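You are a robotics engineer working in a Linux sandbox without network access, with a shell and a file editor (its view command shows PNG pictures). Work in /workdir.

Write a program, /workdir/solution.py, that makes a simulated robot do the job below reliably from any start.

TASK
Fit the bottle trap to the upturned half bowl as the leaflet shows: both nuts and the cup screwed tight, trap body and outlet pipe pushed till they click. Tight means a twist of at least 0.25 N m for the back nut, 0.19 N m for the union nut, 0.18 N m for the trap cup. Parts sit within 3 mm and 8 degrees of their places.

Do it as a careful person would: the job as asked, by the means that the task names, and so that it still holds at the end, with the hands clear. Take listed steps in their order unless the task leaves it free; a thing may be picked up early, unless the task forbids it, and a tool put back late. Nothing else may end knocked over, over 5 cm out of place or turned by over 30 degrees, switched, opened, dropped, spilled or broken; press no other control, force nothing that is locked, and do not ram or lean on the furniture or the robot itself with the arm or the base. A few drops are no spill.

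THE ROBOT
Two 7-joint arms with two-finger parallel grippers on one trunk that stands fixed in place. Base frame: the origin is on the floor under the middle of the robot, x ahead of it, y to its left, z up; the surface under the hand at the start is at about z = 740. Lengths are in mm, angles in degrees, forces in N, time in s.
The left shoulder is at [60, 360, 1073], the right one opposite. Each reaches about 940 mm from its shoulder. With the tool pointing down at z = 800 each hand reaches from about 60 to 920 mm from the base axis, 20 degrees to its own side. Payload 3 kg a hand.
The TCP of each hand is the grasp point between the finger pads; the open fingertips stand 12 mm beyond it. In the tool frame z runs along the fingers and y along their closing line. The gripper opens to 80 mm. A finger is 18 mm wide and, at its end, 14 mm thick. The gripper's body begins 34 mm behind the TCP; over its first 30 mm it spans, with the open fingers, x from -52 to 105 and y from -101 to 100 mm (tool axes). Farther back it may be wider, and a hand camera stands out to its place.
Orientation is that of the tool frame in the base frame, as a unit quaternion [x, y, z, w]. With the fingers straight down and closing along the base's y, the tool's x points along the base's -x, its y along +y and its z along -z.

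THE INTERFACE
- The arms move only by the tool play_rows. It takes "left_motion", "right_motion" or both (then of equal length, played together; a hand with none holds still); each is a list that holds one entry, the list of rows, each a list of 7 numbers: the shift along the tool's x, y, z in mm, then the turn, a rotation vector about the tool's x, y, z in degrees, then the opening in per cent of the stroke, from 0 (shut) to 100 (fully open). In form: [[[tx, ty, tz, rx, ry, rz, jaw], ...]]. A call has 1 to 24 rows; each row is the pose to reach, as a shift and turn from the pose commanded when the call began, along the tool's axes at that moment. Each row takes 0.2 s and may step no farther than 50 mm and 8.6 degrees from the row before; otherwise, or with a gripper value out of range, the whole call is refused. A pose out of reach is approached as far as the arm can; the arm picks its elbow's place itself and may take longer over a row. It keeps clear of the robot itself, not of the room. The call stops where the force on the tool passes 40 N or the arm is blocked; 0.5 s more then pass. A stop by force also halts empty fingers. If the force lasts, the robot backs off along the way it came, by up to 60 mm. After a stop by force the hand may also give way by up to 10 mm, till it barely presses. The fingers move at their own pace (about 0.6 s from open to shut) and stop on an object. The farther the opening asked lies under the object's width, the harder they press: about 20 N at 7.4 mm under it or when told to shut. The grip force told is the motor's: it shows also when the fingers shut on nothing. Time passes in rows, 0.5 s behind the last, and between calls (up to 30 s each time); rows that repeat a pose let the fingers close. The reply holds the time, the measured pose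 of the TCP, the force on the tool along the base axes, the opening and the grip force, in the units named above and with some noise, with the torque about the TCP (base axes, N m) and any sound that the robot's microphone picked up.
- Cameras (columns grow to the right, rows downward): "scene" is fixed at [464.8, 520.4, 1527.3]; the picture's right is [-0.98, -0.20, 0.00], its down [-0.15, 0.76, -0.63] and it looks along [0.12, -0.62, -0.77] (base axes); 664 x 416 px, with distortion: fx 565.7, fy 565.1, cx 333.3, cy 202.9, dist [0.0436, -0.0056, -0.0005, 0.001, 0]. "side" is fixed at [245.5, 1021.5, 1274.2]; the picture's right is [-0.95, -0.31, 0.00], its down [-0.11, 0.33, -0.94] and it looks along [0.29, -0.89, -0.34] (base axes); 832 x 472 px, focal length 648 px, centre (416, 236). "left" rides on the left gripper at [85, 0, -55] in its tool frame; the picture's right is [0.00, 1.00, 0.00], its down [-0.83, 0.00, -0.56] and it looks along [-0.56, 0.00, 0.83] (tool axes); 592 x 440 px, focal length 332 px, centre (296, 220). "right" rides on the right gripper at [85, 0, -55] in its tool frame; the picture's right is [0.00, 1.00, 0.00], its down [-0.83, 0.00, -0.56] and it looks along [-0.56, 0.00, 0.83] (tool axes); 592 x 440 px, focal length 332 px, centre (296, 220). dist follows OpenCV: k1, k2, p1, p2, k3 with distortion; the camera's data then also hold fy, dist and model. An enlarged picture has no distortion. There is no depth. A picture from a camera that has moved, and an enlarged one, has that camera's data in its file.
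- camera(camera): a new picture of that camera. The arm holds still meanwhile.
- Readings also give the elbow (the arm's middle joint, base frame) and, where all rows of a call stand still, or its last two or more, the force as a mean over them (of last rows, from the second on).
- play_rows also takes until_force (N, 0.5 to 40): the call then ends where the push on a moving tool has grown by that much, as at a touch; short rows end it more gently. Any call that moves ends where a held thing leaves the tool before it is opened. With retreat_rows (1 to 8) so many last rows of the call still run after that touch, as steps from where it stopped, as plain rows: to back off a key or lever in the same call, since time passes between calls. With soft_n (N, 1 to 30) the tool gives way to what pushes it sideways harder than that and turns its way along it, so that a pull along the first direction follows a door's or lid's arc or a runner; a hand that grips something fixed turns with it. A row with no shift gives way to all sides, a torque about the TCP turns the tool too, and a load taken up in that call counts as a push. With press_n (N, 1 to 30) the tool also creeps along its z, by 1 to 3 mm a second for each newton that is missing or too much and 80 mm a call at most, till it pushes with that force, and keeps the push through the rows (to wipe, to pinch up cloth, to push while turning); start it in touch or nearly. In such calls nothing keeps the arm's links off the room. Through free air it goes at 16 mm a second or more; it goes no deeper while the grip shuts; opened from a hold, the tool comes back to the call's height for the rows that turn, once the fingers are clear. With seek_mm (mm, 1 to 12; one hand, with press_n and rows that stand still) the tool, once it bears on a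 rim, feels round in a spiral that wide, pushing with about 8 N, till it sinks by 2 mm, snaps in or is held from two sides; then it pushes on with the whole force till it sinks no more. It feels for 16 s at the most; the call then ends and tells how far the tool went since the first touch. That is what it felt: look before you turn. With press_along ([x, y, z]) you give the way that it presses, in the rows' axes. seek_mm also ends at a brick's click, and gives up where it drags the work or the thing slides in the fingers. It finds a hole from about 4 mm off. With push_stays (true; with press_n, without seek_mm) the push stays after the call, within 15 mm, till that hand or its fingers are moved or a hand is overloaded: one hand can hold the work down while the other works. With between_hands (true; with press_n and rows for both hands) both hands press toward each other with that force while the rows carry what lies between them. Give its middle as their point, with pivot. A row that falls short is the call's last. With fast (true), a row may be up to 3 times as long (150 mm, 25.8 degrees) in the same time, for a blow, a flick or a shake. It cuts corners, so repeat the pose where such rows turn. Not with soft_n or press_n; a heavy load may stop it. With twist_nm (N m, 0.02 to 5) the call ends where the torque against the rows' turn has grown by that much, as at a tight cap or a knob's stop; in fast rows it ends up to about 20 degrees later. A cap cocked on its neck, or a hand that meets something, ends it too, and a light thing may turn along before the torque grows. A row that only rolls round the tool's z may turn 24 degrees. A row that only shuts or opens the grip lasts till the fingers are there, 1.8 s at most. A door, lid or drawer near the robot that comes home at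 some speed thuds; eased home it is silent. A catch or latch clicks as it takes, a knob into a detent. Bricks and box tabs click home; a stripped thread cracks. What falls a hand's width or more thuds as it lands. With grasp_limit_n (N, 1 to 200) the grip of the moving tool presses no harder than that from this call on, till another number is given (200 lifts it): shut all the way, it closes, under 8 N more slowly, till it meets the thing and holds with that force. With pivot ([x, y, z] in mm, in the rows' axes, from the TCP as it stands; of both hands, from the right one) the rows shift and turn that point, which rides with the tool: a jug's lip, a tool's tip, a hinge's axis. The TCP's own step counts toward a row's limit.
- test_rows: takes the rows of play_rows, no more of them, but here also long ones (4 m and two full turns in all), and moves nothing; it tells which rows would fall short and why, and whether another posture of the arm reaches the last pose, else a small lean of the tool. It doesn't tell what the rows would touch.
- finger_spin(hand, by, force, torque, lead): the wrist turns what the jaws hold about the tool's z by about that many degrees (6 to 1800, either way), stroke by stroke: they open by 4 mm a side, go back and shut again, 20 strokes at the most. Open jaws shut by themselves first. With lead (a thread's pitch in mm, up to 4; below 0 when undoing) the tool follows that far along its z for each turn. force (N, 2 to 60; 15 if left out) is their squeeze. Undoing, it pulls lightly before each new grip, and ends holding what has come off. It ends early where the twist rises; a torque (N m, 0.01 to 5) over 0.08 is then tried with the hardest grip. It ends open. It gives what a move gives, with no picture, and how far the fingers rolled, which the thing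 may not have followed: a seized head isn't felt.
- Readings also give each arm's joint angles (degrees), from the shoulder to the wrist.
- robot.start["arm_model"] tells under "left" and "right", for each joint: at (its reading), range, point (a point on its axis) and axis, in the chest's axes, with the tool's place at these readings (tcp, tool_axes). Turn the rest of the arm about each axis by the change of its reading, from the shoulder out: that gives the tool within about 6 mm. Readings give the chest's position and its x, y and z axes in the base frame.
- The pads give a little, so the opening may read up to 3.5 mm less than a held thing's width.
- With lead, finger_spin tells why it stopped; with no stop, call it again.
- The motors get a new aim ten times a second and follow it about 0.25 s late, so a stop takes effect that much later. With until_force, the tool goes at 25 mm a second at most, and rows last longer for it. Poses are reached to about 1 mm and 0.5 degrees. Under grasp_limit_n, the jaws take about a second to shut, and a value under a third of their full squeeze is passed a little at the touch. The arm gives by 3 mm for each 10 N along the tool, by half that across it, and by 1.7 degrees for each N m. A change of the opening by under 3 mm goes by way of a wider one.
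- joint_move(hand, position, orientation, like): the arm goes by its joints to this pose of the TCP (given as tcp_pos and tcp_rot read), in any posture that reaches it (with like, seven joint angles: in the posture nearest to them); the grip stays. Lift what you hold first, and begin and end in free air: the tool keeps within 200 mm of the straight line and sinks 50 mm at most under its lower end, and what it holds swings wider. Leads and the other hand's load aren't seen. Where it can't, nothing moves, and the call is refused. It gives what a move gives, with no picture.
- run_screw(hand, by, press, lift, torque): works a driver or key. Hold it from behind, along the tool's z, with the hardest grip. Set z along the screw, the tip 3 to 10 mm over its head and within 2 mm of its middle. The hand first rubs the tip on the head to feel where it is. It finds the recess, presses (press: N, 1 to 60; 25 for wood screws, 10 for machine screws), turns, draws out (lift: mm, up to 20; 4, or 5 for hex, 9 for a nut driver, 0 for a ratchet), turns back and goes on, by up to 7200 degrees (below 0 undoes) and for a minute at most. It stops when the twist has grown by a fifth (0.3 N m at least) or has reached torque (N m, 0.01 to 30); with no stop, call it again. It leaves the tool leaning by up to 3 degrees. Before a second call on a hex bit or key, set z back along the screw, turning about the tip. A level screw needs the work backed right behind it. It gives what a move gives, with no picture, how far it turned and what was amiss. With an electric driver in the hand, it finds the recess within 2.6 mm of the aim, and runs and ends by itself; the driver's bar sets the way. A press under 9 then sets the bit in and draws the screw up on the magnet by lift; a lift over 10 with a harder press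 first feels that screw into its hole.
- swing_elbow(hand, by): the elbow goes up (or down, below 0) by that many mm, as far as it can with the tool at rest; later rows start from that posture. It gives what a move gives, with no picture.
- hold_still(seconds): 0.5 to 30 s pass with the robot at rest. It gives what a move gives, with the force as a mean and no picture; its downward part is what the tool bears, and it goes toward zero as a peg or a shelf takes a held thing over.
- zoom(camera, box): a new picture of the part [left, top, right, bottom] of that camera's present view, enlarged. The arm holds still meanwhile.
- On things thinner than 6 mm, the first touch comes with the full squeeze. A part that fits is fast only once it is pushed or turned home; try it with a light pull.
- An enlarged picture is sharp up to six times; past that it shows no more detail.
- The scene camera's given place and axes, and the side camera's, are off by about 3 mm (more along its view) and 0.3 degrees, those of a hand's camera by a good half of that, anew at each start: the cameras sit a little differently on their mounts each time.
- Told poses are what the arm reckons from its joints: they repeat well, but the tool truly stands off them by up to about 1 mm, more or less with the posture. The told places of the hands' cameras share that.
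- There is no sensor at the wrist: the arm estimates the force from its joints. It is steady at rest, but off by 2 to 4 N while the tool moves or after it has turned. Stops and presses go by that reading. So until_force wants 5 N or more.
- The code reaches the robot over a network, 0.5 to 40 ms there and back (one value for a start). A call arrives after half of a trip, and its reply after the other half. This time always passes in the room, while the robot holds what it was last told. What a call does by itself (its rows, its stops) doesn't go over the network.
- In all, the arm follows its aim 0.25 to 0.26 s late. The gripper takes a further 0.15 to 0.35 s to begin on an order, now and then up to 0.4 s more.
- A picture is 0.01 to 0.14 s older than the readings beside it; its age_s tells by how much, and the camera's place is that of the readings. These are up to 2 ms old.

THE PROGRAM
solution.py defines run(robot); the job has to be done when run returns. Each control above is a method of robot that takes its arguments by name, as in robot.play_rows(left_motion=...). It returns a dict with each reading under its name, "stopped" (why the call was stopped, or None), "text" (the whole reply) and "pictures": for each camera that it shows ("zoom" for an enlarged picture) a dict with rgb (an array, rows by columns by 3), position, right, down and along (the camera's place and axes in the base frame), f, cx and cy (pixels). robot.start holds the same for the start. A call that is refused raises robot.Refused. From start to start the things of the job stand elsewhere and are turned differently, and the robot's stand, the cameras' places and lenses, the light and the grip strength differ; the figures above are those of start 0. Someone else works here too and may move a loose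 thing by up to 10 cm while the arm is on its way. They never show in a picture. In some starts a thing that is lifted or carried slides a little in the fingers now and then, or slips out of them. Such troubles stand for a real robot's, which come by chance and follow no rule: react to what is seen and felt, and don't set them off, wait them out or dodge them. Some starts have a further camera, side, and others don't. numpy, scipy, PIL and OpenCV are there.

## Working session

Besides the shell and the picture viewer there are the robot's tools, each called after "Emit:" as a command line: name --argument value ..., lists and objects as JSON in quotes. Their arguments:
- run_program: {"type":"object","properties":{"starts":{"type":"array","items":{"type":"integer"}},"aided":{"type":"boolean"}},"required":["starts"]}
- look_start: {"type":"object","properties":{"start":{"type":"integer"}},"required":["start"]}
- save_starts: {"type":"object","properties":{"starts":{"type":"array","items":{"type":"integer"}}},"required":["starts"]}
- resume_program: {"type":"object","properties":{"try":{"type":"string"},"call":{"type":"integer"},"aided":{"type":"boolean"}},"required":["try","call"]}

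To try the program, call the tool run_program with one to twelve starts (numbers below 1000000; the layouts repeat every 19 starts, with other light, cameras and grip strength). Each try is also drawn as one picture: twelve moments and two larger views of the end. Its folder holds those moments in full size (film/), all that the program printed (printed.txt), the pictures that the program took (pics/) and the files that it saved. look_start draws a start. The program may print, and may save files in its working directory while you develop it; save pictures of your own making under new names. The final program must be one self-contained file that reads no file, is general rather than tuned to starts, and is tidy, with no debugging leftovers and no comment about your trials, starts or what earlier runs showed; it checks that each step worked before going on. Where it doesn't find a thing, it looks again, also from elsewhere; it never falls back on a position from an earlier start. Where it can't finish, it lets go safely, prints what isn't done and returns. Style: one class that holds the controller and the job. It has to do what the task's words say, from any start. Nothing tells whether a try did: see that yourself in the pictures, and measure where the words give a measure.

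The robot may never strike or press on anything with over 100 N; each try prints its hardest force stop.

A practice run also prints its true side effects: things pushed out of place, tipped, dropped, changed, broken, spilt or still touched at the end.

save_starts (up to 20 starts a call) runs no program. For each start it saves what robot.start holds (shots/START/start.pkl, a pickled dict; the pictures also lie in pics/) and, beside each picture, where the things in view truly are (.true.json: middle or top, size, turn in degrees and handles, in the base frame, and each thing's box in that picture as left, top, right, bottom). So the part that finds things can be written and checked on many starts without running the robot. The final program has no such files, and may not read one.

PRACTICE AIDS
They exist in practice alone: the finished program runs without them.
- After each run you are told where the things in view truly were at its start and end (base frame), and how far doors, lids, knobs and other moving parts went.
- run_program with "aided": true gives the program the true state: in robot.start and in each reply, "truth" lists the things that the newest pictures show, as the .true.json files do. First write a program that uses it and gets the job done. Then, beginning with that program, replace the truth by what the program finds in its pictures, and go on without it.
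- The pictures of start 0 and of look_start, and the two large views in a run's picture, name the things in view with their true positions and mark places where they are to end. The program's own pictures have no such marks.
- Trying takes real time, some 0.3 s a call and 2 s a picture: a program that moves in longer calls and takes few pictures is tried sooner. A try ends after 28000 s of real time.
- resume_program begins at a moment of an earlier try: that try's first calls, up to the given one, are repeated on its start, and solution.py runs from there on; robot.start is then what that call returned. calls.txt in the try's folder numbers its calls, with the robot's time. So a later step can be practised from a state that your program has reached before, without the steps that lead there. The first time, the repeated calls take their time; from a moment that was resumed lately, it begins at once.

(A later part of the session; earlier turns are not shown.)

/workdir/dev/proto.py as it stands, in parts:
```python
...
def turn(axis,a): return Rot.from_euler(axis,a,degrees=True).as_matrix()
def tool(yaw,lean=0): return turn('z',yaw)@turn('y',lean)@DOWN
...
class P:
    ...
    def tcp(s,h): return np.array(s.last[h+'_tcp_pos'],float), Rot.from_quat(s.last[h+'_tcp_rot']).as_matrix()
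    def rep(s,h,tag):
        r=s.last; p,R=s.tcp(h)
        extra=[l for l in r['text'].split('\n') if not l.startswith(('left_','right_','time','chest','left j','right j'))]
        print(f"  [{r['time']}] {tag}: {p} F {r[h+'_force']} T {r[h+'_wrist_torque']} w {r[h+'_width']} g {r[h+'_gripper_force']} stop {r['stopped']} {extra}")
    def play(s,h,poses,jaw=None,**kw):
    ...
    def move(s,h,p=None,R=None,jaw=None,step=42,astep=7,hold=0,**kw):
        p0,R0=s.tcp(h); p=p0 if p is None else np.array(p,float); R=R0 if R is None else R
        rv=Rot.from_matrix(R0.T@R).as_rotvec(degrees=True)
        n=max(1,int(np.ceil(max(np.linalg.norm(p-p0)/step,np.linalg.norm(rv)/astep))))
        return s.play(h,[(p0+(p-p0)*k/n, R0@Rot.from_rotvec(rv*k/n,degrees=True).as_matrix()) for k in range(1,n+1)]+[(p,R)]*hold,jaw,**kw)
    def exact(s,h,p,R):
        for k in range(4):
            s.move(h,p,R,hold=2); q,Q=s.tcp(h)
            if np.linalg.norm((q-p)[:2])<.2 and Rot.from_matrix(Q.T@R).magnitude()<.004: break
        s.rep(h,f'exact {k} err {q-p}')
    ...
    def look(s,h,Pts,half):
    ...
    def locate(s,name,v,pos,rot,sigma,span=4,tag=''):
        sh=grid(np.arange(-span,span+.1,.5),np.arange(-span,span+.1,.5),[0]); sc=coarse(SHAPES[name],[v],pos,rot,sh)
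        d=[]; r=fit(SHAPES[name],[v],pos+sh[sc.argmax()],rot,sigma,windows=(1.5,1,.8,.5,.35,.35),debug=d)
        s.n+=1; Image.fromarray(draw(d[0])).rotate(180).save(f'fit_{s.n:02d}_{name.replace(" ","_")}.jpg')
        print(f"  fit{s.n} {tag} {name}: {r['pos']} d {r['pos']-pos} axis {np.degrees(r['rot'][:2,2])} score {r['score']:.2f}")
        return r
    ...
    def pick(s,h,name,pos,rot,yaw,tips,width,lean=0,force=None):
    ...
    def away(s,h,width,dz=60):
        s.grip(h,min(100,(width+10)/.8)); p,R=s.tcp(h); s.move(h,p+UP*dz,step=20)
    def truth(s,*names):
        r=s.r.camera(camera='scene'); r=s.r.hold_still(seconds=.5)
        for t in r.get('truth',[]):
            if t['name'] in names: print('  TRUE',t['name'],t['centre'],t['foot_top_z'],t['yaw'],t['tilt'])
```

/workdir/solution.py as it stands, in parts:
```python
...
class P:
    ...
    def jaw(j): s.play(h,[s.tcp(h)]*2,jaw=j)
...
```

View /workdir/dev/v.png

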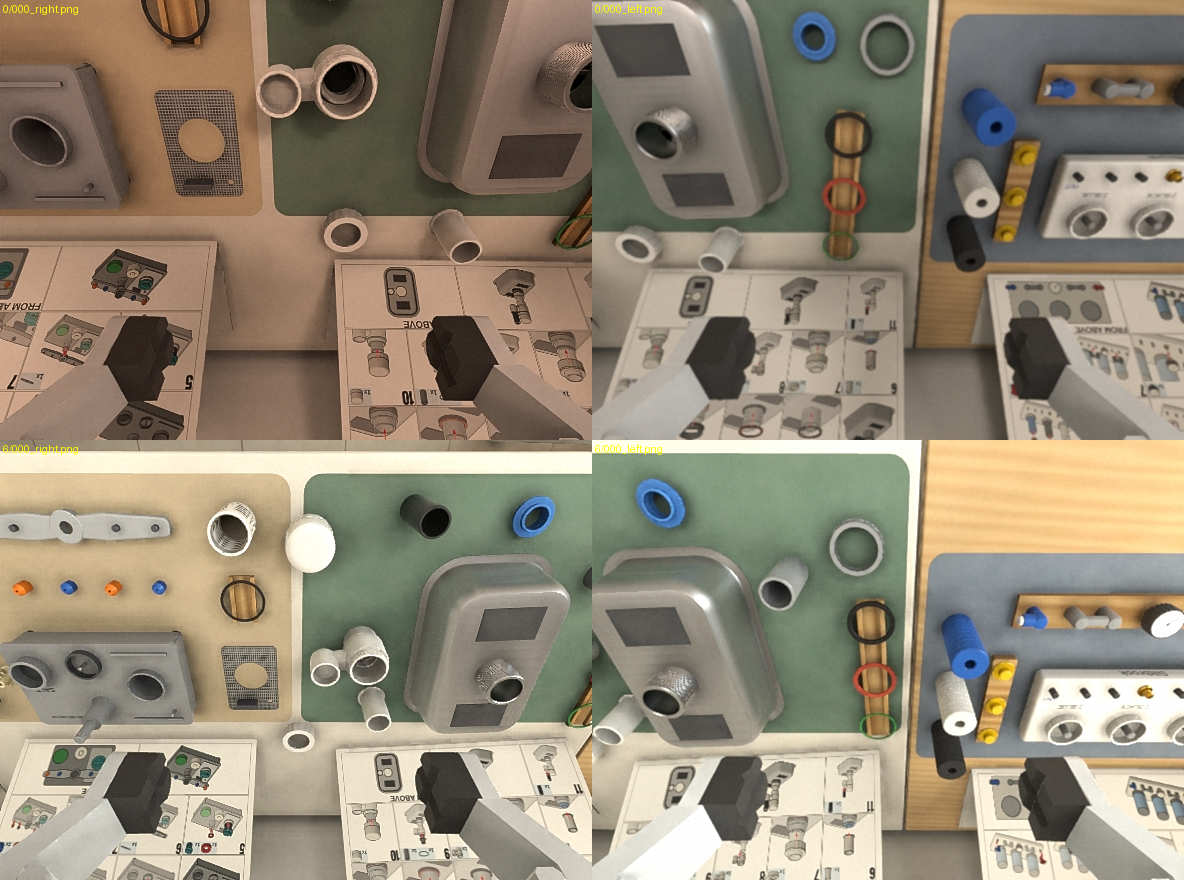

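```bash
cd /workdir; for r in 016 017 018 019; do echo == $r; cut -c1-250 runs/${r}_start0/printed.txt | tail -50; tail -3 runs/${r}_start0/calls.txt | cut -c1-200; done; cat dev/run5.py
```

```text
== 016
   a -99.90411890169013
  TRUE upturned half bowl [603.0, -72.0, 793.0] [740.0, 846.0] -91.0 0
  TRUE union nut [603.0, -72.0, 847.0] [837.0, 858.0] 8.0 0
  [484.0] shut: [599.2 -70.7 850.9] F [2.3, 0.3, 1.5] T [-0.24, 0.57, 0.07] w 56.0 g 20.0 stop None []
  [487.3] fwd9 [-0.08  0.45 -1.23]: [600.5 -67.8 850.4] F [-0.7, -0.4, 8.1] T [0.21, 0.25, 0.03] w 56.0 g 19.8 stop None []
   a -99.74709320726694
  [494.1] shut: [598.8 -71.1 850.3] F [-1.3, 1.2, 2.0] T [-0.2, 0.57, -0.2] w 55.4 g 20.0 stop None []
  [497.5] fwd10 [-0.18 -0.25 -1.3 ]: [600.4 -68.5 849.9] F [-4.0, -0.4, 8.4] T [0.04, 0.11, 0.02] w 55.4 g 20.3 stop None []
   a -100.22320739954549
  [504.1] shut: [599.  -71.2 849.8] F [0.0, 1.9, 2.6] T [-0.22, 0.54, -0.06] w 55.7 g 20.0 stop None []
  [507.5] fwd11 [ 0.02 -0.25 -1.47]: [600.6 -68.5 849.3] F [0.5, -1.9, 5.0] T [0.19, 0.12, -0.11] w 55.7 g 20.0 stop None []
   a -99.97087358624414
  [513.5] shut: [598.8 -70.5 849.8] F [0.5, 1.4, 1.1] T [-0.13, 0.39, -0.14] w 55.7 g 19.8 stop None []
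  [517.2] fwd12 [-0.28 -0.15 -1.24]: [600.3 -68.4 849.1] F [-4.6, -4.1, 8.0] T [0.22, 0.06, 0.08] w 55.7 g 19.9 stop None []
   a -100.01716381675548
  TRUE upturned half bowl [601.0, -71.0, 793.0] [740.0, 846.0] -91.0 0
  TRUE union nut [601.0, -71.0, 845.0] [835.0, 856.0] 58.0 0
  [524.1] shut: [598.8 -70.9 849.1] F [1.7, 1.1, 2.6] T [-0.11, 0.58, -0.11] w 55.4 g 20.7 stop None []
  [527.5] fwd13 [-0.58 -0.55 -1.31]: [600.  -68.8 848.6] F [-4.5, -3.1, 6.2] T [0.28, -0.01, 0.16] w 55.4 g 19.6 stop None []
   a -100.09191616105437
  [533.6] shut: [599.4 -70.9 848.4] F [1.3, 3.3, 2.1] T [-0.31, 0.72, -0.18] w 56.0 g 19.7 stop None []
  [538.2] fwd14 [ 0.92 -1.55 -4.08]: [601.5 -69.8 845.4] F [1.7, -2.6, 5.9] T [0.03, -0.05, 0.33] w 55.2 g 18.6 stop None []
   a -99.69113384815604
  [544.1] shut: [598.7 -69.9 849. ] F [1.6, 6.3, 4.0] T [-0.44, 0.61, -0.38] w 56.0 g 19.6 stop None []
  [547.8] fwd15 [-0.28  0.75 -2.95]: [600.3 -67.5 846.1] F [0.3, 0.9, 5.7] T [0.0, -0.09, 0.61] w 55.4 g 18.8 stop None []
   a -98.97795428555581
  TRUE upturned half bowl [602.0, -71.0, 793.0] [740.0, 846.0] -124.0 0
  TRUE union nut [602.0, -71.0, 845.0] [834.0, 855.0] -56.0 0
  [555.5] shut: [598.7 -71.1 848.5] F [-0.4, 1.7, 1.5] T [-0.18, 0.43, -0.3] w 55.7 g 20.1 stop None []
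  [559.3] fwd16 [ 0.82  2.15 -2.72]: [601.4 -66.1 845.9] F [1.3, 1.2, 6.9] T [0.05, 0.08, 0.5] w 56.0 g 20.2 stop None []
   a -99.07025928423943
  TRUE upturned half bowl [603.0, -72.0, 793.0] [740.0, 846.0] -140.0 0
  TRUE union nut [603.0, -72.0, 845.0] [834.0, 855.0] -72.0 0
Traceback (most recent call last):
  File "solution.py", line 288, in run
    s.play(h,[pose(b,z) for b in np.linspace(a,-22,11)[1:]]+[pose(-22,z)],jaw=85)
    ~~~~~~^^^^^^^^^^^^^^^^^^^^^^^^^^^^^^^^^^^^^^^^^^^^^^^^^^^^^^^^^^^^^^^^^^^^^^^
  File "solution.py", line 206, in play
    s.last=s.r.play_rows(**{h+'_motion':[rows]},**kw)
           ~~~~~~~~~~~~~^^^^^^^^^^^^^^^^^^^^^^^^^^^^^
Refused: row 1 steps farther than a row can; nothing moved
304 561.8 s play_rows
305 561.8 s camera
306 562.8 s hold_still
== 017
     nut ([601.0, -71.0, 845.0], [835.0, 856.0], 58.0) bowl -91.0 REL 149.0 T [-0.14, 0.51, -0.07]
  [527.9] shut: [598.6 -70.7 852.6] F [0.2, -1.1, 2.7] T [0.02, 0.58, 0.16] w 55.4 g 20.0 stop None []
  [530.7] fwd0: [599.3 -68.7 852.4] F [-4.8, -3.6, 8.2] T [0.18, 0.11, 0.05] w 55.4 g 20.1 stop None []
     nut ([601.0, -71.0, 845.0], [835.0, 856.0], 3.0) bowl -91.0 REL 94.0 T [0.19, 0.14, 0.07]
  [538.1] shut: [599.5 -69.1 851.2] F [0.7, 2.1, -0.8] T [0.06, 0.43, -0.18] w 55.2 g 20.2 stop None []
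  [540.0] fwd1: [599.9 -69.  851.1] F [0.7, 0.0, 8.7] T [0.08, 0.38, -0.17] w 55.2 g 19.8 stop None []
     nut ([601.0, -71.0, 845.0], [835.0, 856.0], -9.0) bowl -91.0 REL 82.0 T [0.14, 0.4, -0.14]
  [547.7] shut: [598.5 -68.7 851.8] F [2.2, 5.1, 2.2] T [0.01, 0.44, -0.27] w 56.0 g 19.5 stop None []
  [549.6] fwd2: [598.9 -68.2 851.8] F [-0.7, 4.0, 10.1] T [0.08, 0.47, -0.1] w 56.0 g 20.1 stop None []
     nut ([601.0, -71.0, 845.0], [834.0, 855.0], -21.0) bowl -91.0 REL 70.0 T [0.09, 0.4, -0.18]
  [556.1] shut: [598.3 -69.  851.7] F [-2.6, 0.2, 0.5] T [0.08, 0.32, -0.03] w 55.2 g 19.5 stop None []
  [558.0] fwd3: [600.5 -68.7 850.7] F [-1.3, -1.8, 6.8] T [-0.16, 0.2, 0.65] w 56.0 g 19.6 stop None []
     nut ([601.0, -70.0, 845.0], [834.0, 855.0], -23.0) bowl -92.0 REL 69.0 T [-0.17, 0.11, 0.0]
  [565.2] shut: [598.4 -68.7 852.3] F [1.2, 4.1, 1.6] T [-0.09, 0.41, -0.28] w 55.2 g 20.0 stop None []
  [567.1] fwd4: [599.7 -69.6 851.2] F [-2.0, -1.6, 8.4] T [0.06, 0.22, 0.54] w 56.0 g 19.8 stop None []
     nut ([601.0, -71.0, 845.0], [834.0, 855.0], -24.0) bowl -93.0 REL 69.0 T [0.04, 0.0, -0.04]
  [574.6] shut: [599.1 -69.4 852. ] F [-1.4, 0.8, 2.1] T [0.0, 0.55, -0.16] w 55.2 g 19.0 stop None []
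  [576.6] fwd5: [599.9 -68.3 850.7] F [1.0, 0.7, 5.4] T [0.05, 0.43, 0.41] w 56.0 g 20.1 stop None []
     nut ([601.0, -69.0, 845.0], [834.0, 855.0], -25.0) bowl -95.0 REL 70.0 T [0.15, 0.33, -0.06]
  [583.7] shut: [598.4 -69.  852.2] F [0.2, 4.7, 1.3] T [-0.25, 0.23, -0.3] w 55.4 g 19.9 stop None []
  [585.6] fwd6: [599.5 -69.2 850.8] F [-1.1, -0.6, 5.7] T [0.06, 0.21, 0.56] w 55.7 g 19.9 stop None []
     nut ([600.0, -70.0, 845.0], [834.0, 855.0], -25.0) bowl -95.0 REL 70.0 T [-0.02, 0.1, -0.1]
  [592.8] shut: [599.3 -69.9 852.1] F [3.8, 3.1, 3.1] T [0.14, 0.36, -0.23] w 55.7 g 20.2 stop None []
  [594.7] fwd7: [599.4 -68.1 850.8] F [1.7, 0.2, 8.7] T [-0.03, 0.33, 0.32] w 55.7 g 20.4 stop None []
     nut ([600.0, -69.0, 845.0], [834.0, 855.0], -27.0) bowl -96.0 REL 69.0 T [0.06, 0.44, -0.41]
  [602.5] shut: [598.8 -69.5 851.9] F [-0.5, 0.9, -2.3] T [0.08, 0.31, -0.07] w 55.7 g 19.5 stop None []
  [604.4] fwd8: [600.5 -68.8 851. ] F [0.1, -1.8, 8.4] T [0.14, 0.26, 0.39] w 55.4 g 19.6 stop None []
     nut ([601.0, -69.0, 845.0], [834.0, 855.0], -27.0) bowl -97.0 REL 70.0 T [0.11, 0.24, -0.05]
  [612.3] shut: [599.4 -69.4 851.6] F [0.6, 1.9, 1.4] T [-0.07, 0.35, -0.27] w 55.7 g 20.1 stop None []
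  [614.2] fwd9: [599.1 -68.4 850.8] F [-0.9, 0.3, 8.5] T [0.08, 0.44, 0.6] w 55.4 g 19.5 stop None []
     nut ([600.0, -69.0, 845.0], [834.0, 855.0], -28.0) bowl -98.0 REL 70.0 T [0.22, 0.31, -0.05]
  [621.4] shut: [598.8 -69.2 852.2] F [1.0, 2.7, 2.2] T [-0.13, 0.34, -0.2] w 55.7 g 20.3 stop None []
  [623.3] fwd10: [599.3 -68.1 851. ] F [-0.4, 1.3, 5.6] T [0.01, 0.12, 0.41] w 55.4 g 19.6 stop None []
     nut ([600.0, -69.0, 845.0], [834.0, 855.0], -29.0) bowl -98.0 REL 69.0 T [-0.09, 0.2, -0.14]
  [630.9] shut: [599.4 -69.4 852.1] F [1.1, 2.4, 0.5] T [-0.17, 0.26, -0.37] w 55.7 g 20.2 stop None []
  [632.8] fwd11: [598.6 -68.5 851. ] F [-2.1, 0.1, 8.8] T [0.19, 0.19, 0.44] w 55.4 g 19.2 stop None []
     nut ([599.0, -69.0, 845.0], [834.0, 855.0], -29.0) bowl -99.0 REL 70.0 T [0.1, 0.21, -0.07]
  [639.9] shut: [599.5 -69.  852.4] F [-0.7, 2.0, 0.8] T [-0.08, 0.07, -0.16] w 56.0 g 20.3 stop None []
  [641.9] fwd12: [598.8 -68.4 850.7] F [-3.1, -1.8, 7.0] T [0.01, 0.24, 0.55] w 55.4 g 19.3 stop None []
     nut ([599.0, -69.0, 845.0], [834.0, 855.0], -29.0) bowl -99.0 REL 70.0 T [0.01, 0.1, 0.12]
365 643.4 s play_rows
366 643.4 s camera
367 644.5 s hold_still
== 018
  [526.9] shut: [599.  -71.  852.4] F [0.2, -0.9, 3.7] T [0.17, 0.63, -0.04] w 55.2 g 19.6 stop None []
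  [529.9] fwd0: [599.5 -69.6 851.8] F [-2.7, -2.9, 5.9] T [0.18, 0.06, 0.11] w 55.2 g 19.8 stop None []
  [536.7] shut: [598.7 -70.  851.9] F [1.1, 3.0, -1.1] T [0.12, 0.39, -0.26] w 56.0 g 19.8 stop None []
  [538.7] fwd1: [600.3 -68.7 851.8] F [-0.5, 0.5, 9.2] T [0.12, 0.5, -0.38] w 55.7 g 19.8 stop None []
  [545.3] shut: [599.8 -69.1 853.1] F [-0.3, 1.6, 4.2] T [-0.05, 0.4, -0.29] w 55.7 g 19.9 stop None []
  [547.2] fwd2: [600.  -68.8 853. ] F [1.2, 1.7, 9.9] T [0.02, 0.35, -0.16] w 55.7 g 19.6 stop None []
[23.3, 13.6, 11.3, 114.2, -3.6, 52.4, -58.6]
[ 616. -279.  740.] -85.0 (array([602., -71., 740.]), -92.0)
PICK trap body
  fit1 pre trap body: [ 614.22 -254.6   739.91] d [ 0.32  0.5  -0.09] axis [-0.  0.] score 0.82
  [566.9] exact 3 err [ 0.08 -0.   -0.21]: [ 614.3 -254.6  829.4] F [-0.1, -0.3, 3.2] T [-0.08, 0.2, 0.39] w 68.6 g 0.1 stop None []
  [569.1] down: [ 614.3 -254.9  796.7] F [-0.4, 0.3, -1.3] T [0.04, -0.28, -0.19] w 68.6 g 0.0 stop None []
  [572.0] grip: [ 614.1 -254.9  796.8] F [-0.3, 0.2, -1.5] T [0.01, -0.27, -0.16] w 56.6 g 20.3 stop None []
  held [-0.7  -0.09 56.89]
  [574.5] lifted: [ 613.9 -256.3  986.9] F [-1.8, 1.4, -1.0] T [-0.23, -0.29, -0.08] w 56.6 g 20.2 stop None []
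  fit2 hand trap body: [602.45 -31.31 930.72] d [-0.26 -0.32 -0.  ] axis [ 0.01 -0.75] score 0.71
  held [-0.37  0.17 56.89] [0.33 0.25 0.  ]
  fit3 target flanged tailpiece: [605.58 -75.55 848.02] d [ 3.58 -4.55  0.02] axis [-0.  0.] score 0.12
  [584.0] exact 3 err [-0.43  0.22 -0.2 ]: [605.3 -75.7 968.7] F [-1.3, 1.7, -1.0] T [-0.18, -0.28, -0.11] w 56.6 g 20.3 stop None []
  [585.5] on: [605.9 -75.5 967.3] F [0.7, -1.1, -0.3] T [0.11, -0.03, 0.02] w 56.6 g 20.0 stop stopped in row 5 (right hand): the force on the tool changed by as much as was asked; the commanded pose now lies on the row's line, as far along as the to
  TRUE trap body [605.0, -99.0, 948.0] [910.0, 986.0] -92.0 1
  [587.8] on: [606.  -75.5 967.3] F [-0.3, -0.6, -0.1] T [0.05, -0.02, -0.02] w 56.6 g 19.7 stop stopped in row 4 (right hand): the force on the tool changed by as much as was asked; the commanded pose now lies on the row's line, as far along as the 
  TRUE trap body [605.0, -99.0, 948.0] [910.0, 986.0] -92.0 1
  [589.9] push: [606.2 -75.4 967.2] F [-0.5, -1.0, 3.9] T [0.05, 0.08, 0.0] w 56.6 g 19.9 stop None []
  TRUE trap body [605.0, -99.0, 948.0] [910.0, 986.0] -92.0 1
  [592.1] push: [606.  -75.4 967.3] F [-0.9, -0.7, 8.4] T [0.04, 0.18, -0.03] w 56.6 g 19.3 stop None []
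  TRUE trap body [605.0, -99.0, 948.0] [910.0, 986.0] -92.0 1
  [594.3] push: [606.  -75.1 967.3] F [-1.9, -1.5, 11.9] T [0.09, 0.36, 0.02] w 56.6 g 20.3 stop None []
  TRUE trap body [605.0, -99.0, 948.0] [910.0, 986.0] -93.0 0
  [596.5] push: [606.3 -75.  967.2] F [-1.0, -2.0, 15.8] T [0.1, 0.44, -0.04] w 56.6 g 20.2 stop None []
  TRUE trap body [605.0, -99.0, 948.0] [910.0, 986.0] -93.0 0
  [598.7] push: [606.6 -75.  966.9] F [-0.8, -0.9, 18.0] T [0.12, 0.54, 0.02] w 56.6 g 19.9 stop None []
  TRUE trap body [606.0, -99.0, 947.0] [909.0, 986.0] -92.0 1
  [602.9] grip: [606.6 -75.  967.1] F [0.0, 0.0, -0.1] T [0.03, 0.11, 0.06] w 66.6 g 0.0 stop None []
  TRUE upturned half bowl [602.0, -71.0, 793.0] [740.0, 846.0] -92.0 0
  TRUE trap body [611.0, -108.0, 928.0] [869.0, 986.0] -81.0 27
B [607.25 -84.3  869.  ] -81.0
  fit4  trap body: [609.89 -87.02 867.57] d [ 2.64 -2.72 -1.43] axis [0. 0.] score 0.40
  fit5  trap body: [608.77 -88.55 868.69] d [ 1.53 -4.25 -0.31] axis [-0. -0.] score 0.14
361 607.5 s zoom
362 611.2 s play_rows
363 611.2 s zoom
== 019
  [529.4] fwd0 50 dT 0.06: [599.6 -69.4 852. ] F [-3.3, -3.3, 6.9] T [0.15, 0.21, 0.04] w 55.4 g 20.1 stop None []
     tail [601.56 -71.33 904.37] 0.65 bowl -91.0 [('union nut', 845.0, [835.0, 856.0], 98.0), ('flanged tailpiece', 879.0, [848.0, 910.0], 103.0), ('flanged seal', 845.0, [837.0, 854.0], 348.0)]
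  [540.1] fwd1 60 dT 0.08: [599.8 -69.5 851.3] F [-3.4, -0.7, 7.7] T [0.25, 0.1, -0.03] w 55.2 g 19.7 stop None []
     tail [601.28 -71.19 904.39] 0.66 bowl -92.0 [('union nut', 845.0, [834.0, 855.0], 39.0), ('flanged tailpiece', 879.0, [848.0, 910.0], 104.0), ('flanged seal', 845.0, [837.0, 854.0], 349.0)]
  [550.6] fwd2 25 dT 0.49: [600.4 -67.9 851.3] F [3.1, 0.3, 5.3] T [-0.07, 0.25, 0.27] w 56.0 g 19.9 stop None []
     tail [601.82 -69.7  904.82] 0.68 bowl -95.0 [('union nut', 845.0, [834.0, 855.0], 27.0), ('flanged tailpiece', 879.0, [848.0, 910.0], 103.0), ('flanged seal', 845.0, [837.0, 854.0], 348.0)]
  [560.9] fwd3 25 dT 0.86: [599.7 -68.3 850.7] F [-1.8, -1.4, 5.4] T [-0.04, 0.12, 0.7] w 56.0 g 19.9 stop None []
     tail [601.35 -70.03 904.44] 0.69 bowl -98.0 [('union nut', 845.0, [834.0, 855.0], 27.0), ('flanged tailpiece', 879.0, [848.0, 910.0], 104.0), ('flanged seal', 845.0, [837.0, 854.0], 349.0)]
  [570.0] fwd4 25 dT 0.90: [601.4 -68.6 850. ] F [1.4, -0.9, 8.1] T [-0.14, 0.07, 0.62] w 55.4 g 19.2 stop None []
     tail [602.49 -69.81 904.51] 0.69 bowl -105.0 [('union nut', 845.0, [834.0, 855.0], 27.0), ('flanged tailpiece', 879.0, [848.0, 910.0], 105.0), ('flanged seal', 845.0, [837.0, 854.0], 349.0)]
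  [579.9] fwd5 25 dT 0.21: [599.8 -67.9 849.2] F [1.1, 1.5, 3.7] T [0.02, 0.32, 0.12] w 55.2 g 20.2 stop None []
     tail [603.18 -71.16 904.27] 0.68 bowl -107.0 [('union nut', 845.0, [834.0, 855.0], 27.0), ('flanged tailpiece', 879.0, [848.0, 910.0], 105.0), ('flanged seal', 845.0, [837.0, 854.0], 349.0)]
  [589.6] fwd6 25 dT 0.32: [600.  -69.6 850.6] F [1.4, -2.0, 8.5] T [0.07, 0.42, 0.23] w 55.4 g 20.8 stop None []
     tail [601.71 -71.38 904.27] 0.66 bowl -111.0 [('union nut', 845.0, [834.0, 855.0], 27.0), ('flanged tailpiece', 879.0, [848.0, 910.0], 105.0), ('flanged seal', 845.0, [837.0, 854.0], 349.0)]
  [598.6] fwd7 25 dT 0.66: [600.7 -69.1 850.7] F [0.3, -0.4, 5.9] T [0.12, 0.13, 0.23] w 56.0 g 20.1 stop None []
     tail [602.28 -70.49 904.64] 0.66 bowl -115.0 [('union nut', 845.0, [834.0, 855.0], 28.0), ('flanged tailpiece', 879.0, [848.0, 910.0], 107.0), ('flanged seal', 845.0, [837.0, 854.0], 350.0)]
  [607.7] fwd8 -30 dT 0.31: [599.2 -69.  852.8] F [0.8, 3.6, 7.1] T [-0.08, 0.3, -0.06] w 55.2 g 19.7 stop None []
     tail [601.57 -70.6  904.38] 0.65 bowl -114.0 [('union nut', 845.0, [834.0, 855.0], 57.0), ('flanged tailpiece', 879.0, [848.0, 910.0], 106.0), ('flanged seal', 845.0, [837.0, 854.0], 349.0)]
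  [617.3] fwd9 45 dT 0.28: [601.1 -69.1 850. ] F [0.3, 2.4, 6.8] T [-0.21, 0.38, 0.17] w 56.0 g 20.3 stop None []
     tail [602.07 -70.41 904.31] 0.68 bowl -124.0 [('union nut', 845.0, [834.0, 855.0], 57.0), ('flanged tailpiece', 879.0, [848.0, 910.0], 107.0), ('flanged seal', 845.0, [837.0, 854.0], 350.0)]
  [626.5] fwd10 -30 dT 0.12: [599.8 -69.1 851.6] F [-3.8, 0.4, 7.0] T [0.05, 0.3, 0.13] w 55.4 g 19.7 stop None []
     tail [602.13 -70.73 904.6 ] 0.63 bowl -124.0 [('union nut', 845.0, [835.0, 856.0], 88.0), ('flanged tailpiece', 879.0, [848.0, 910.0], 107.0), ('flanged seal', 845.0, [837.0, 854.0], 350.0)]
  [636.0] fwd11 45 dT -0.14: [600.  -69.  850.9] F [0.3, 1.1, 6.1] T [0.09, 0.18, -0.16] w 55.2 g 19.7 stop None []
     tail [602.45 -72.31 904.61] 0.67 bowl -124.0 [('union nut', 845.0, [834.0, 855.0], 43.0), ('flanged tailpiece', 879.0, [848.0, 910.0], 106.0), ('flanged seal', 845.0, [837.0, 854.0], 350.0)]
369 637.8 s zoom
370 637.9 s camera
371 638.9 s hold_still
def where(s,robot,n):
    for cam in ('right','left','scene','side'):
        robot.camera(camera=cam); r=robot.hold_still(seconds=.5)
        for t in r['truth']:
            if t['name']==n: return np.r_[t['centre'][:2],t['foot_top_z'][0]],t['yaw']
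def run(robot):
    s=P(robot); I=np.eye(3)
    s.mount['right']=np.array([-1.129,-0.956,0.833,-0.027,-0.015,0.006]); s.mount['left']=np.array([2.974,-1.896,-1.285,-0.055,-0.128,-0.122])
    W=np.array([601.2,-70.6,810.]); s.safe=900
    s.move('left',[600,-70,1000]); s.move('left',[300,520,1100],tool(30))
    h='right'
    n='flanged tailpiece'; s.pick(h,n,np.array([801,-96,740.]),I,0,40,45)
    g,t=s.aim(h,n,'flanged seal',W+UP*27,I,17,tool(0))
    s.move(h,g-UP*8,tool(0),step=2,until_force=6); s.rep(h,'on'); s.away(h,40); s.truth(n,'upturned half bowl')
    s.safe=930
    n='union nut'; s.move(h,[806,-232,950]); s.pick(h,n,where(s,robot,n)[0],I,0,11,57)
    g,t=s.aim(h,n,'flanged tailpiece',W+UP*38,I,62,tool(0))
    s.move(h,g-UP*24,tool(0),step=3,until_force=6); s.rep(h,'on')
    s.move(h,[g[0],g[1],880],tool(0),step=5,until_force=6); s.rep(h,'on'); s.truth(n,'upturned half bowl','flanged tailpiece')
    s.away(h,57,90); s.truth(n,'upturned half bowl','flanged tailpiece')
    W=t['pos']; az=28
    def pose(phi,z,back=0,lean=60):
        R=tool(180+az+phi,lean); return np.array([W[0],W[1],z])-R[:,2]*(5+back),R
    s.move(h,R=tool(128),jaw=100)
    p,R=pose(-80,900,70); s.move(h,p,R,hold=1); s.rep(h,'side'); print(s.last[h+'_joint angles'],s.last[h+'_elbow'])
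    z=854
    p,R=pose(-80,z,70); s.move(h,p,R); p,R=pose(-80,z); s.move(h,p,R,step=10,until_force=7,jaw=85); s.rep(h,'in'); robot.camera(camera='side')
    a=-80
    for k in range(24):
        s.play(h,[pose(b,z) for b in np.linspace(a,-22,12)[1:]]+[pose(-22,z)]*2); s.rep(h,f'back {s.tcp(h)[0]-pose(-22,z)[0]}'); print(s.last[h+'_joint angles'],s.last[h+'_elbow'])
        s.play(h,[pose(-22,z)]*4,jaw=0)
        s.play(h,[pose(b,z-.5*i/11) for i,b in enumerate(np.linspace(-22,-100,12)[1:])]+[pose(-100,z-.5)],twist_nm=.3); s.rep(h,f'fwd {s.tcp(h)[0]-pose(-100,z)[0]}'); print(s.last[h+'_joint angles'],s.last[h+'_elbow'])
        q,Q=s.tcp(h); a=np.degrees(np.arctan2(Q[1,2],Q[0,2]))-az; print('   a',a)
        s.play(h,[(q,Q)]*3,jaw=85); z=max(847,z-.43)
        if k%2==0 or a>-90: s.truth('union nut','upturned half bowl')
```

```bash
cd /workdir; cat > dev/run8.py <<'EOF'
def where(s,robot,n):
    for cam in ('right','scene','left','side'):
        robot.camera(camera=cam); r=robot.hold_still(seconds=.5)
        for t in r['truth']:
            if t['name']==n: return np.r_[t['centre'][:2],t['foot_top_z'][0]],t['yaw']
def rel(s,robot):
    robot.camera(camera='scene'); q=robot.hold_still(seconds=.5); T={t['name']:t for t in q['truth']}
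    b=T.get('upturned half bowl')
    print('     bowl',b['yaw'],[(n,T[n]['centre'][2],T[n]['foot_top_z'],(T[n]['yaw']-b['yaw'])%360) for n in ('union nut','flanged tailpiece','flanged seal') if n in T])
def run(robot):
    s=P(robot); I=np.eye(3); h='right'
    s.mount['right']=np.array([-1.129,-0.956,0.833,-0.027,-0.015,0.006]); s.mount['left']=np.array([2.974,-1.896,-1.285,-0.055,-0.128,-0.122])
    W=np.array([601.38,-70.9]); az=28
    def pose(phi,z,back=0,lean=60):
        R=tool(180+az+phi,lean); return np.array([W[0],W[1],z])-R[:,2]*(3+back),R
    z=851; a=-22
    def stroke(a0,a1,tag):
        q,Q=s.tcp(h); al=[float(x) for x in Q.T@-UP]; T0=s.last['right_wrist_torque'][2]
        n=int(abs(a1-a0)/7)+2
        s.play(h,[pose(a0,z)]*2+[pose(b,z) for b in np.linspace(a0,a1,n)[1:]],press_n=8,press_along=al); s.rep(h,f'{tag} dT {s.last["right_wrist_torque"][2]-T0:.2f}')
    for k,(a0,ends) in enumerate([(-25,[-80]),(-15,[-110,-50,-110]),(-60,[-72])]):
        s.play(h,[pose(b,z) for b in np.linspace(a,a0,14)[1:]]+[pose(a0,z)],jaw=85)
        s.play(h,[pose(a0,z)]*3,jaw=0); s.rep(h,'shut')
        for a1 in ends:
            stroke(a0,a1,f'fwd{k} {a0}->{a1}'); a0=a1; rel(s,robot)
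        q,Q=s.tcp(h); a=np.degrees(np.arctan2(Q[1,2],Q[0,2]))-az
        s.play(h,[(q,Q)]*2,jaw=85); rel(s,robot)
    s.move(h,*pose(a,z,70),step=20); s.move(h,s.tcp(h)[0]+UP*100); s.move(h,R=tool(95)); print(s.last['right_joint angles'])
    s.safe=930
    by=where(s,robot,'upturned half bowl'); R=tool(by[1]+180)
    s.move(h,np.r_[by[0][:2],960],R,hold=3)
    T=np.r_[by[0][:2],848.4]
    t=s.locate('flanged tailpiece',s.look(h,[T+UP*30,T+UP*62],30),T,I,[3,3,2,0,0,0],tag='empty')
    n='trap body'; s.move(h,[616,-260,960]); c,yaw=where(s,robot,n); rot=turn('z',yaw); print(c,yaw,by)
    s.pick(h,n,c-24*rot[:,0],rot,yaw+180,45,57)
    T=t['pos']+UP*62
    goal=T+UP*25-R@s.held[0]
    s.move(h,goal-R[:,0]*0,R,hold=3)
    p,Q=s.tcp(h); pos,rot=p+Q@s.held[0],Q@s.held[1]
    r=s.locate(n,s.look(h,[pos,pos+UP*75],60),pos,rot,[3,3,3,3,3,3],tag='hand')
    held=(Q.T@(r['pos']-p),Q.T@r['rot']); print('  held',held[0],held[0]-s.held[0])
    robot.camera(camera=h)
    g=T-R@held[0]
    s.move(h,g+UP*3,R); s.exact(h,g+UP*2,R)
    s.move(h,g-UP*8,R,step=2,until_force=7); s.rep(h,'on'); s.truth(n)
    s.move(h,g-UP*40,R,step=2,until_force=7); s.rep(h,'on'); s.truth(n)
    for k in range(7):
        p,_=s.tcp(h); s.move(h,p-UP*2,R,hold=2); s.rep(h,'push'); s.truth(n)
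        if s.last[h+'_force'][2]>24: break
    s.away(h,57,70); s.truth(n,'upturned half bowl')
    B,byaw=where(s,robot,n); rot=turn('z',byaw); B=B-24*rot[:,0]; print('B',B,byaw)
    for yaw in (90,0):
        s.move(h,B+UP*150+turn('z',yaw)[:,0]*50,tool(yaw),hold=2); s.locate(n,s.look(h,[B+UP*40,B+UP*75],50),B,rot,[3,3,3,0,0,3])
EOF
cat dev/vis.py dev/proto.py dev/run8.py > solution.py
```

```text
(no output)
```

Emit:
resume_program --try "runs/016_start0" --call 287 --aided true

```text
start 0: the program ran to its end; ended at 634 s after 100 calls; force stops 0; side effects: none; picture: runs/021_start0/film.png
truly, at the start (base frame, mm): upturned half bowl middle [602.0, -73.0, 793.0], turned -88.0 degrees; rubber washer middle [631.0, 103.0, 751.0], turned -98.0 degrees; fibre washer middle [720.0, 91.0, 750.0], turned -98.0 degrees; flanged seal middle [521.0, 73.0, 748.0], turned -90.0 degrees; flanged tailpiece middle [801.0, -96.0, 771.0], turned 15.0 degrees; dip tube middle [421.0, -309.0, 774.0], turned -123.0 degrees; cup seal middle [809.0, 79.0, 751.0], turned -98.0 degrees; back nut middle [530.0, 151.0, 747.0], turned -100.0 degrees; union nut middle [806.0, -232.0, 751.0], turned -10.0 degrees; trap body middle [616.0, -279.0, 777.0], turned -85.0 degrees; trap cup middle [523.0, -264.0, 764.0], turned -5.0 degrees; outlet pipe middle [426.0, -233.0, 777.0], turned -80.0 degrees; sump seal middle [555.0, -405.0, 751.0], turned -90.0 degrees; flat screen middle [695.0, -405.0, 750.0], turned -90.0 degrees; seal rest middle [555.0, -405.0, 744.0], turned -90.0 degrees; blue filter cartridge middle [595.0, 262.0, 782.0], turned -90.0 degrees
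truly, at the end (base frame, mm): upturned half bowl middle [601.0, -69.0, 793.0], turned -94.0 degrees; rubber washer middle [600.0, -69.0, 812.0], turned -95.0 degrees; fibre washer middle [601.0, -69.0, 816.0], turned -95.0 degrees; flanged tailpiece middle [601.0, -69.0, 879.0], turned 9.0 degrees; dip tube middle [421.0, -309.0, 774.0], turned -123.0 degrees; cup seal middle [808.0, 79.0, 751.0], turned -98.0 degrees; back nut middle [601.0, -69.0, 825.0], turned -112.0 degrees; union nut middle [601.0, -69.0, 844.0], turned -97.0 degrees; trap body middle [580.0, -253.0, 772.0], turned -73.0 degrees; trap cup middle [519.0, -267.0, 764.0], turned -6.0 degrees; outlet pipe middle [426.0, -233.0, 777.0], turned -80.0 degrees; sump seal middle [555.0, -405.0, 751.0], turned -90.0 degrees; seal rest middle [555.0, -405.0, 744.0], turned -90.0 degrees; flat screen middle [695.0, -405.0, 750.0], turned -90.0 degrees; fine filter middle [457.0, -405.0, 769.0], turned -90.0 degrees; washer rest middle [718.0, 91.0, 744.0], turned -98.0 degrees
 grip: [ 614.4 -254.4  797.5] F [-0.5, -1.9, 0.0] T [0.33, -0.03, 0.04] w 56.6 g 20.3 stop None []
  held [ 0.01  0.75 57.7 ]
  [591.8] lifted: [ 614.8 -254.6  987. ] F [0.5, -1.0, 0.8] T [0.14, 0.03, 0.09] w 49.8 g 0.1 stop None ['heard: thud']
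  fit3 hand trap body: [ 610.76 -187.89  932.18] d [ 0.04  2.   -0.53] axis [0.34 0.09] score 0.11
  held [-1.99  0.64 58.22] [-2.   -0.11  0.52]
  [598.9] exact 3 err [-0.42 -0.31 -0.06]: [601.6 -71.5 970.8] F [2.6, -2.1, 2.4] T [0.27, 0.22, 0.11] w 0.0 g 16.2 stop None []
  [600.4] on: [601.4 -71.  960.6] F [-1.7, -0.3, -1.8] T [0.06, -0.16, 0.05] w 0.0 g 16.0 stop None []
  TRUE trap body [580.0, -253.0, 772.0] [705.0, 839.0] -73.0 45
  [605.2] on: [602.5 -70.9 928.8] F [0.2, 0.6, -0.2] T [-0.05, -0.16, -0.03] w 0.0 g 15.7 stop None []
  TRUE trap body [580.0, -253.0, 772.0] [705.0, 839.0] -73.0 45
  [607.4] push: [602.3 -70.8 927. ] F [-0.2, 1.0, -0.6] T [-0.06, -0.03, -0.03] w 0.0 g 15.3 stop None []
  TRUE trap body [580.0, -253.0, 772.0] [705.0, 839.0] -73.0 45
  [609.6] push: [602.3 -70.7 925.1] F [-0.6, 1.3, -0.6] T [-0.09, -0.02, -0.07] w 0.0 g 16.0 stop None []
  TRUE trap body [580.0, -253.0, 772.0] [705.0, 839.0] -73.0 45
  [611.8] push: [602.3 -71.  922.9] F [-0.3, 1.8, -0.5] T [-0.12, -0.01, -0.1] w 0.0 g 16.4 stop None []
  TRUE trap body [580.0, -253.0, 772.0] [705.0, 839.0] -73.0 45
  [614.0] push: [602.6 -70.9 922.9] F [-1.7, 0.7, 3.3] T [-0.19, -0.04, -0.01] w 0.0 g 15.6 stop None []
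  TRUE trap body [580.0, -253.0, 772.0] [705.0, 839.0] -73.0 45
  [616.2] push: [602.5 -70.9 922.7] F [-3.3, -0.9, 7.2] T [-0.26, -0.13, -0.03] w 0.0 g 16.0 stop None []
  TRUE trap body [580.0, -253.0, 772.0] [705.0, 839.0] -73.0 45
  [618.3] push: [602.5 -71.  922.7] F [-4.9, -2.0, 11.1] T [-0.25, -0.14, -0.13] w 0.0 g 15.4 stop None []
  TRUE trap body [580.0, -253.0, 772.0] [705.0, 839.0] -73.0 45
  [620.5] push: [602.5 -70.9 922.5] F [-6.3, -2.3, 15.1] T [-0.37, -0.18, -0.06] w 0.0 g 15.5 stop None []
  TRUE trap body [580.0, -253.0, 772.0] [705.0, 839.0] -73.0 45
  [624.8] grip: [602.5 -70.6 922.1] F [-0.9, 1.9, -1.4] T [-0.19, -0.12, 0.01] w 67.2 g 0.2 stop None []
  TRUE upturned half bowl [601.0, -69.0, 793.0] [740.0, 846.0] -94.0 0
  TRUE trap body [580.0, -253.0, 772.0] [705.0, 839.0] -73.0 45
B [ 572.98 -230.05  705.  ] -73.0
  fit4  trap body: [ 569.15 -234.01  705.28] d [-3.83 -3.96  0.28] axis [0. 0.] score 0.13
  fit5  trap body: [ 574.79 -226.14  705.54] d [1.81 3.91 0.54] axis [-0.  0.] score 0.08
```

```bash
cd /workdir; head -32 runs/021_start0/printed.txt | cut -c1-330; cat runs/021_start0/calls.txt | sed -n 286,350p | tr '\n' ';'
```

```text
  [527.5] shut: [599.  -71.1 852.4] F [0.6, -0.6, 3.3] T [0.01, 0.6, 0.07] w 55.2 g 19.5 stop None []
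  [530.0] fwd0 -25->-80 dT -0.04: [599.3 -69.9 851.9] F [-3.9, -2.4, 6.3] T [0.13, 0.13, 0.03] w 55.2 g 19.7 stop None []
     bowl -92.0 [('union nut', 845.0, [835.0, 856.0], 95.0), ('flanged tailpiece', 879.0, [848.0, 910.0], 104.0), ('flanged seal', 845.0, [837.0, 854.0], 349.0)]
     bowl -92.0 [('union nut', 845.0, [835.0, 856.0], 95.0), ('flanged tailpiece', 879.0, [848.0, 910.0], 104.0), ('flanged seal', 845.0, [837.0, 854.0], 349.0)]
  [539.1] shut: [598.7 -71.3 852.2] F [0.8, 3.4, 3.0] T [-0.37, 0.58, -0.34] w 55.2 g 19.8 stop None []
  [542.8] fwd1 -15->-110 dT 0.58: [601.6 -67.3 851.4] F [-1.4, 0.7, 3.2] T [0.05, -0.01, 0.24] w 55.2 g 19.3 stop None []
     bowl -93.0 [('flanged tailpiece', 879.0, [848.0, 910.0], 103.0), ('flanged seal', 845.0, [837.0, 854.0], 349.0)]
  [546.6] fwd1 -110->-50 dT -0.43: [599.7 -69.  851.5] F [3.4, 4.0, 6.2] T [-0.06, 0.3, -0.19] w 55.2 g 20.0 stop None []
     bowl -93.0 [('union nut', 845.0, [834.0, 855.0], 59.0), ('flanged tailpiece', 879.0, [848.0, 910.0], 103.0), ('flanged seal', 845.0, [837.0, 854.0], 349.0)]
  [550.4] fwd1 -50->-110 dT 0.51: [599.3 -69.2 851. ] F [-3.7, 0.1, 7.1] T [0.13, 0.07, 0.32] w 55.2 g 19.8 stop None []
     bowl -93.0 [('flanged tailpiece', 879.0, [848.0, 910.0], 103.0), ('flanged seal', 845.0, [837.0, 854.0], 348.0)]
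     bowl -93.0 [('flanged tailpiece', 879.0, [848.0, 910.0], 103.0), ('flanged seal', 845.0, [837.0, 854.0], 348.0)]
  [559.7] shut: [597.8 -69.7 851.6] F [-0.8, 1.6, -0.1] T [-0.34, 0.44, -0.37] w 55.4 g 20.1 stop None []
  [561.0] fwd2 -60->-72 dT 0.87: [601.3 -69.7 850.9] F [-2.4, -2.9, 8.2] T [-0.11, 0.12, 0.5] w 55.4 g 19.9 stop None []
     bowl -94.0 [('union nut', 844.0, [834.0, 855.0], 357.0), ('flanged tailpiece', 879.0, [848.0, 910.0], 103.0), ('flanged seal', 845.0, [837.0, 854.0], 348.0)]
     bowl -94.0 [('union nut', 844.0, [834.0, 855.0], 357.0), ('flanged tailpiece', 879.0, [848.0, 910.0], 103.0), ('flanged seal', 845.0, [837.0, 854.0], 348.0)]
[24.2, 13.7, 10.3, 114.2, -3.3, 52.2, -58.8]
  fit1 empty flanged tailpiece: [601.52 -69.15 848.64] d [ 0.52 -0.15  0.24] axis [-0. -0.] score 0.70
[ 616. -279.  740.] -85.0 (array([601., -69., 740.]), -94.0)
PICK trap body
  fit2 pre trap body: [ 614.08 -254.7   739.8 ] d [ 0.17  0.39 -0.2 ] axis [-0.  0.] score 0.83
  [584.2] exact 3 err [-0.38  0.4  -0.2 ]: [ 613.7 -254.3  829.3] F [-1.2, 1.9, 2.0] T [-0.37, -0.07, 0.22] w 68.3 g 0.1 stop None []
  [586.4] down: [ 614.3 -254.4  797.5] F [-0.2, -2.0, 0.1] T [0.38, -0.01, 0.05] w 68.3 g 0.0 stop None []
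  [589.4] grip: [ 614.4 -254.4  797.5] F [-0.5, -1.9, 0.0] T [0.33, -0.03, 0.04] w 56.6 g 20.3 stop None []
  held [ 0.01  0.75 57.7 ]
  [591.8] lifted: [ 614.8 -254.6  987. ] F [0.5, -1.0, 0.8] T [0.14, 0.03, 0.09] w 49.8 g 0.1 stop None ['heard: thud']
  fit3 hand trap body: [ 610.76 -187.89  932.18] d [ 0.04  2.   -0.53] axis [0.34 0.09] score 0.11
  held [-1.99  0.64 58.22] [-2.   -0.11  0.52]
  [598.9] exact 3 err [-0.42 -0.31 -0.06]: [601.6 -71.5 970.8] F [2.6, -2.1, 2.4] T [0.27, 0.22, 0.11] w 0.0 g 16.2 stop None []
  [600.4] on: [601.4 -71.  960.6] F [-1.7, -0.3, -1.8] T [0.06, -0.16, 0.05] w 0.0 g 16.0 stop None []
  TRUE trap body [580.0, -253.0, 772.0] [705.0, 839.0] -73.0 45
  [605.2] on: [602.5 -70.9 928.8] F [0.2, 0.6, -0.2] T [-0.05, -0.16, -0.03] w 0.0 g 15.7 stop None []
286 519.8 s hold_still;287 522.5 s play_rows;288 525.9 s play_rows;289 527.5 s play_rows;290 530.0 s play_rows;291 530.0 s camera;292 531.1 s hold_still;293 532.8 s play_rows;294 532.9 s camera;295 533.9 s hold_still;296 537.2 s play_rows;297 539.1 s play_rows;298 542.8 s play_rows;299 542.8 s camera;300 543.9 s hold_still;301 546.6 s play_rows;302 546.6 s camera;303 547.6 s hold_still;304 550.4 s play_rows;305 550.4 s camera;306 551.4 s hold_still;307 553.7 s play_rows;308 553.7 s camera;309 554.8 s hold_still;310 558.1 s play_rows;311 559.7 s play_rows;312 561.0 s play_rows;313 561.1 s camera;314 562.1 s hold_still;315 563.9 s play_rows;316 563.9 s camera;317 564.9 s hold_still;318 566.2 s play_rows;319 567.4 s play_rows;320 570.1 s play_rows;321 570.1 s camera;322 571.2 s hold_still;323 572.7 s play_rows;324 572.7 s zoom;325 574.4 s play_rows;326 574.4 s camera;327 575.4 s hold_still;328 576.2 s play_rows;329 577.1 s play_rows;330 578.8 s play_rows;331 578.8 s zoom;332 579.7 s play_rows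;333 580.8 s play_rows;334 582.0 s play_rows;335 583.1 s play_rows;336 584.2 s play_rows;337 586.4 s play_rows;338 588.3 s play_rows;339 589.4 s play_rows;340 590.3 s play_rows;341 591.8 s play_rows;342 593.0 s play_rows;343 593.0 s zoom;344 593.2 s camera;345 594.4 s play_rows;346 595.5 s play_rows;347 596.7 s play_rows;348 597.8 s play_rows;349 598.9 s play_rows;350 600.4 s play_rows;
```

View /workdir/runs/021_start0/film.png

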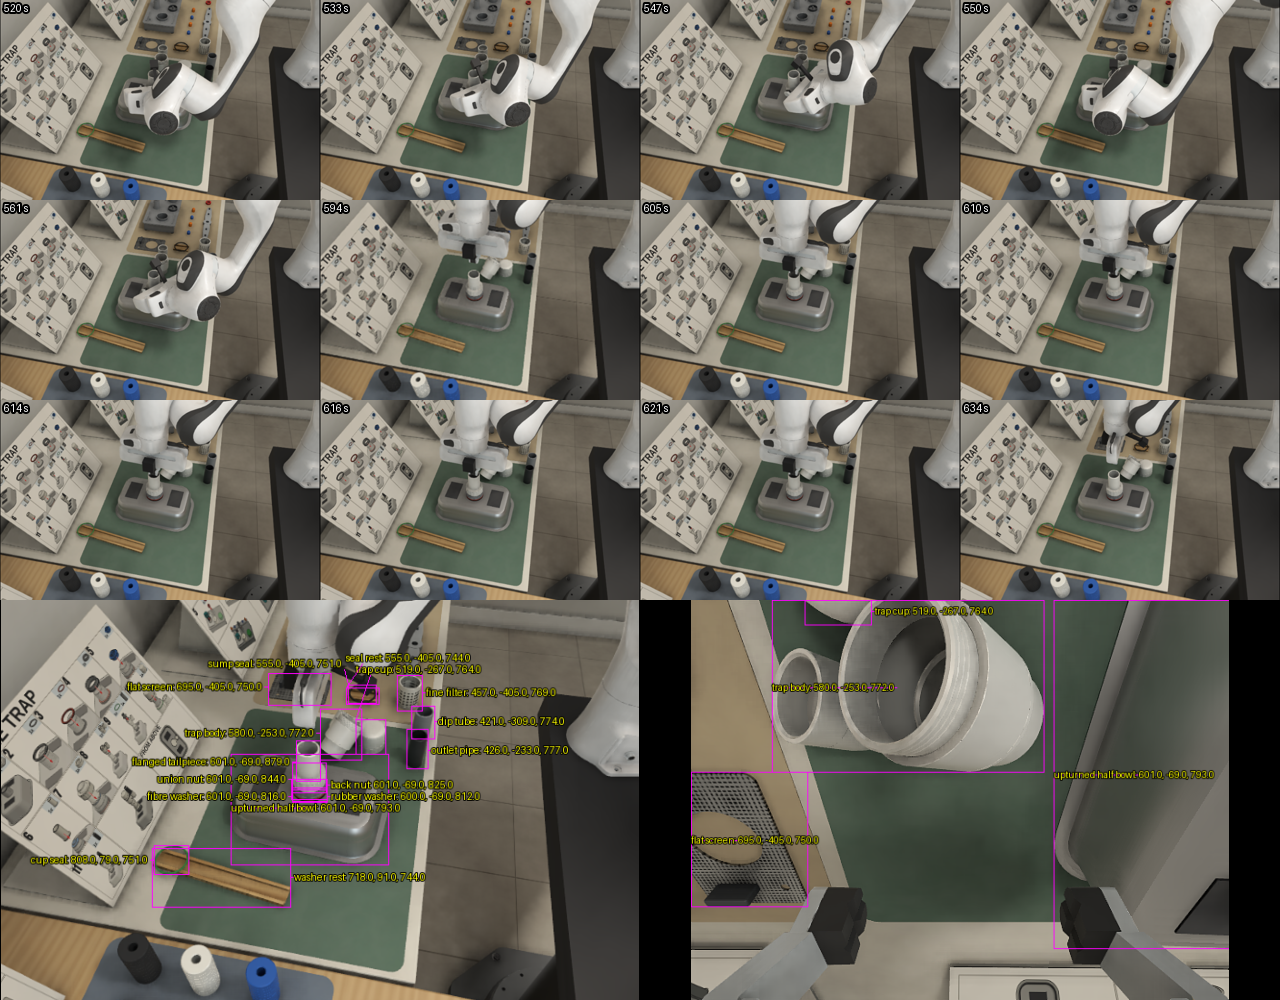

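```bash
cd /workdir; python - <<'EOF'
s=open('dev/run8.py').read()
a=s.index("    for k,(a0,ends)"); b=s.index("    s.move(h,*pose(a,z,70),step=20)")
s=s[:a]+'''    for k,(a0,ends) in enumerate([(-20,[-35,-50,-65,-80,-95,-110]),(-40,[-52,-20,-35,-50,-65,-80,-95,-110]),(-60,[-72])]):
        s.play(h,[pose(b,z) for b in np.linspace(a,a0,14)[1:]]+[pose(a0,z)],jaw=85)
        s.play(h,[pose(a0,z)]*3,jaw=0); s.rep(h,'shut')
        for a1 in ends:
            stroke(a0,a1,f'fwd{k} {a0}->{a1}'); a0=a1
            if k==1: rel(s,robot)
        q,Q=s.tcp(h); a=np.degrees(np.arctan2(Q[1,2],Q[0,2]))-az
        r=robot.play_rows(right_motion=[[[0,0,0,0,0,0,85]]*3]); s.last=r; s.jaw[h]=85; s.rep(h,'opened'); rel(s,robot)
'''+s[b:]
s=s.replace("    T=t['pos']+UP*62\n","    T=t['pos']+UP*62\n    if s.last[h+'_width']<54: return\n")
open('dev/run8.py','w').write(s)
EOF
cat dev/vis.py dev/proto.py dev/run8.py > solution.py
```

```text
(no output)
```

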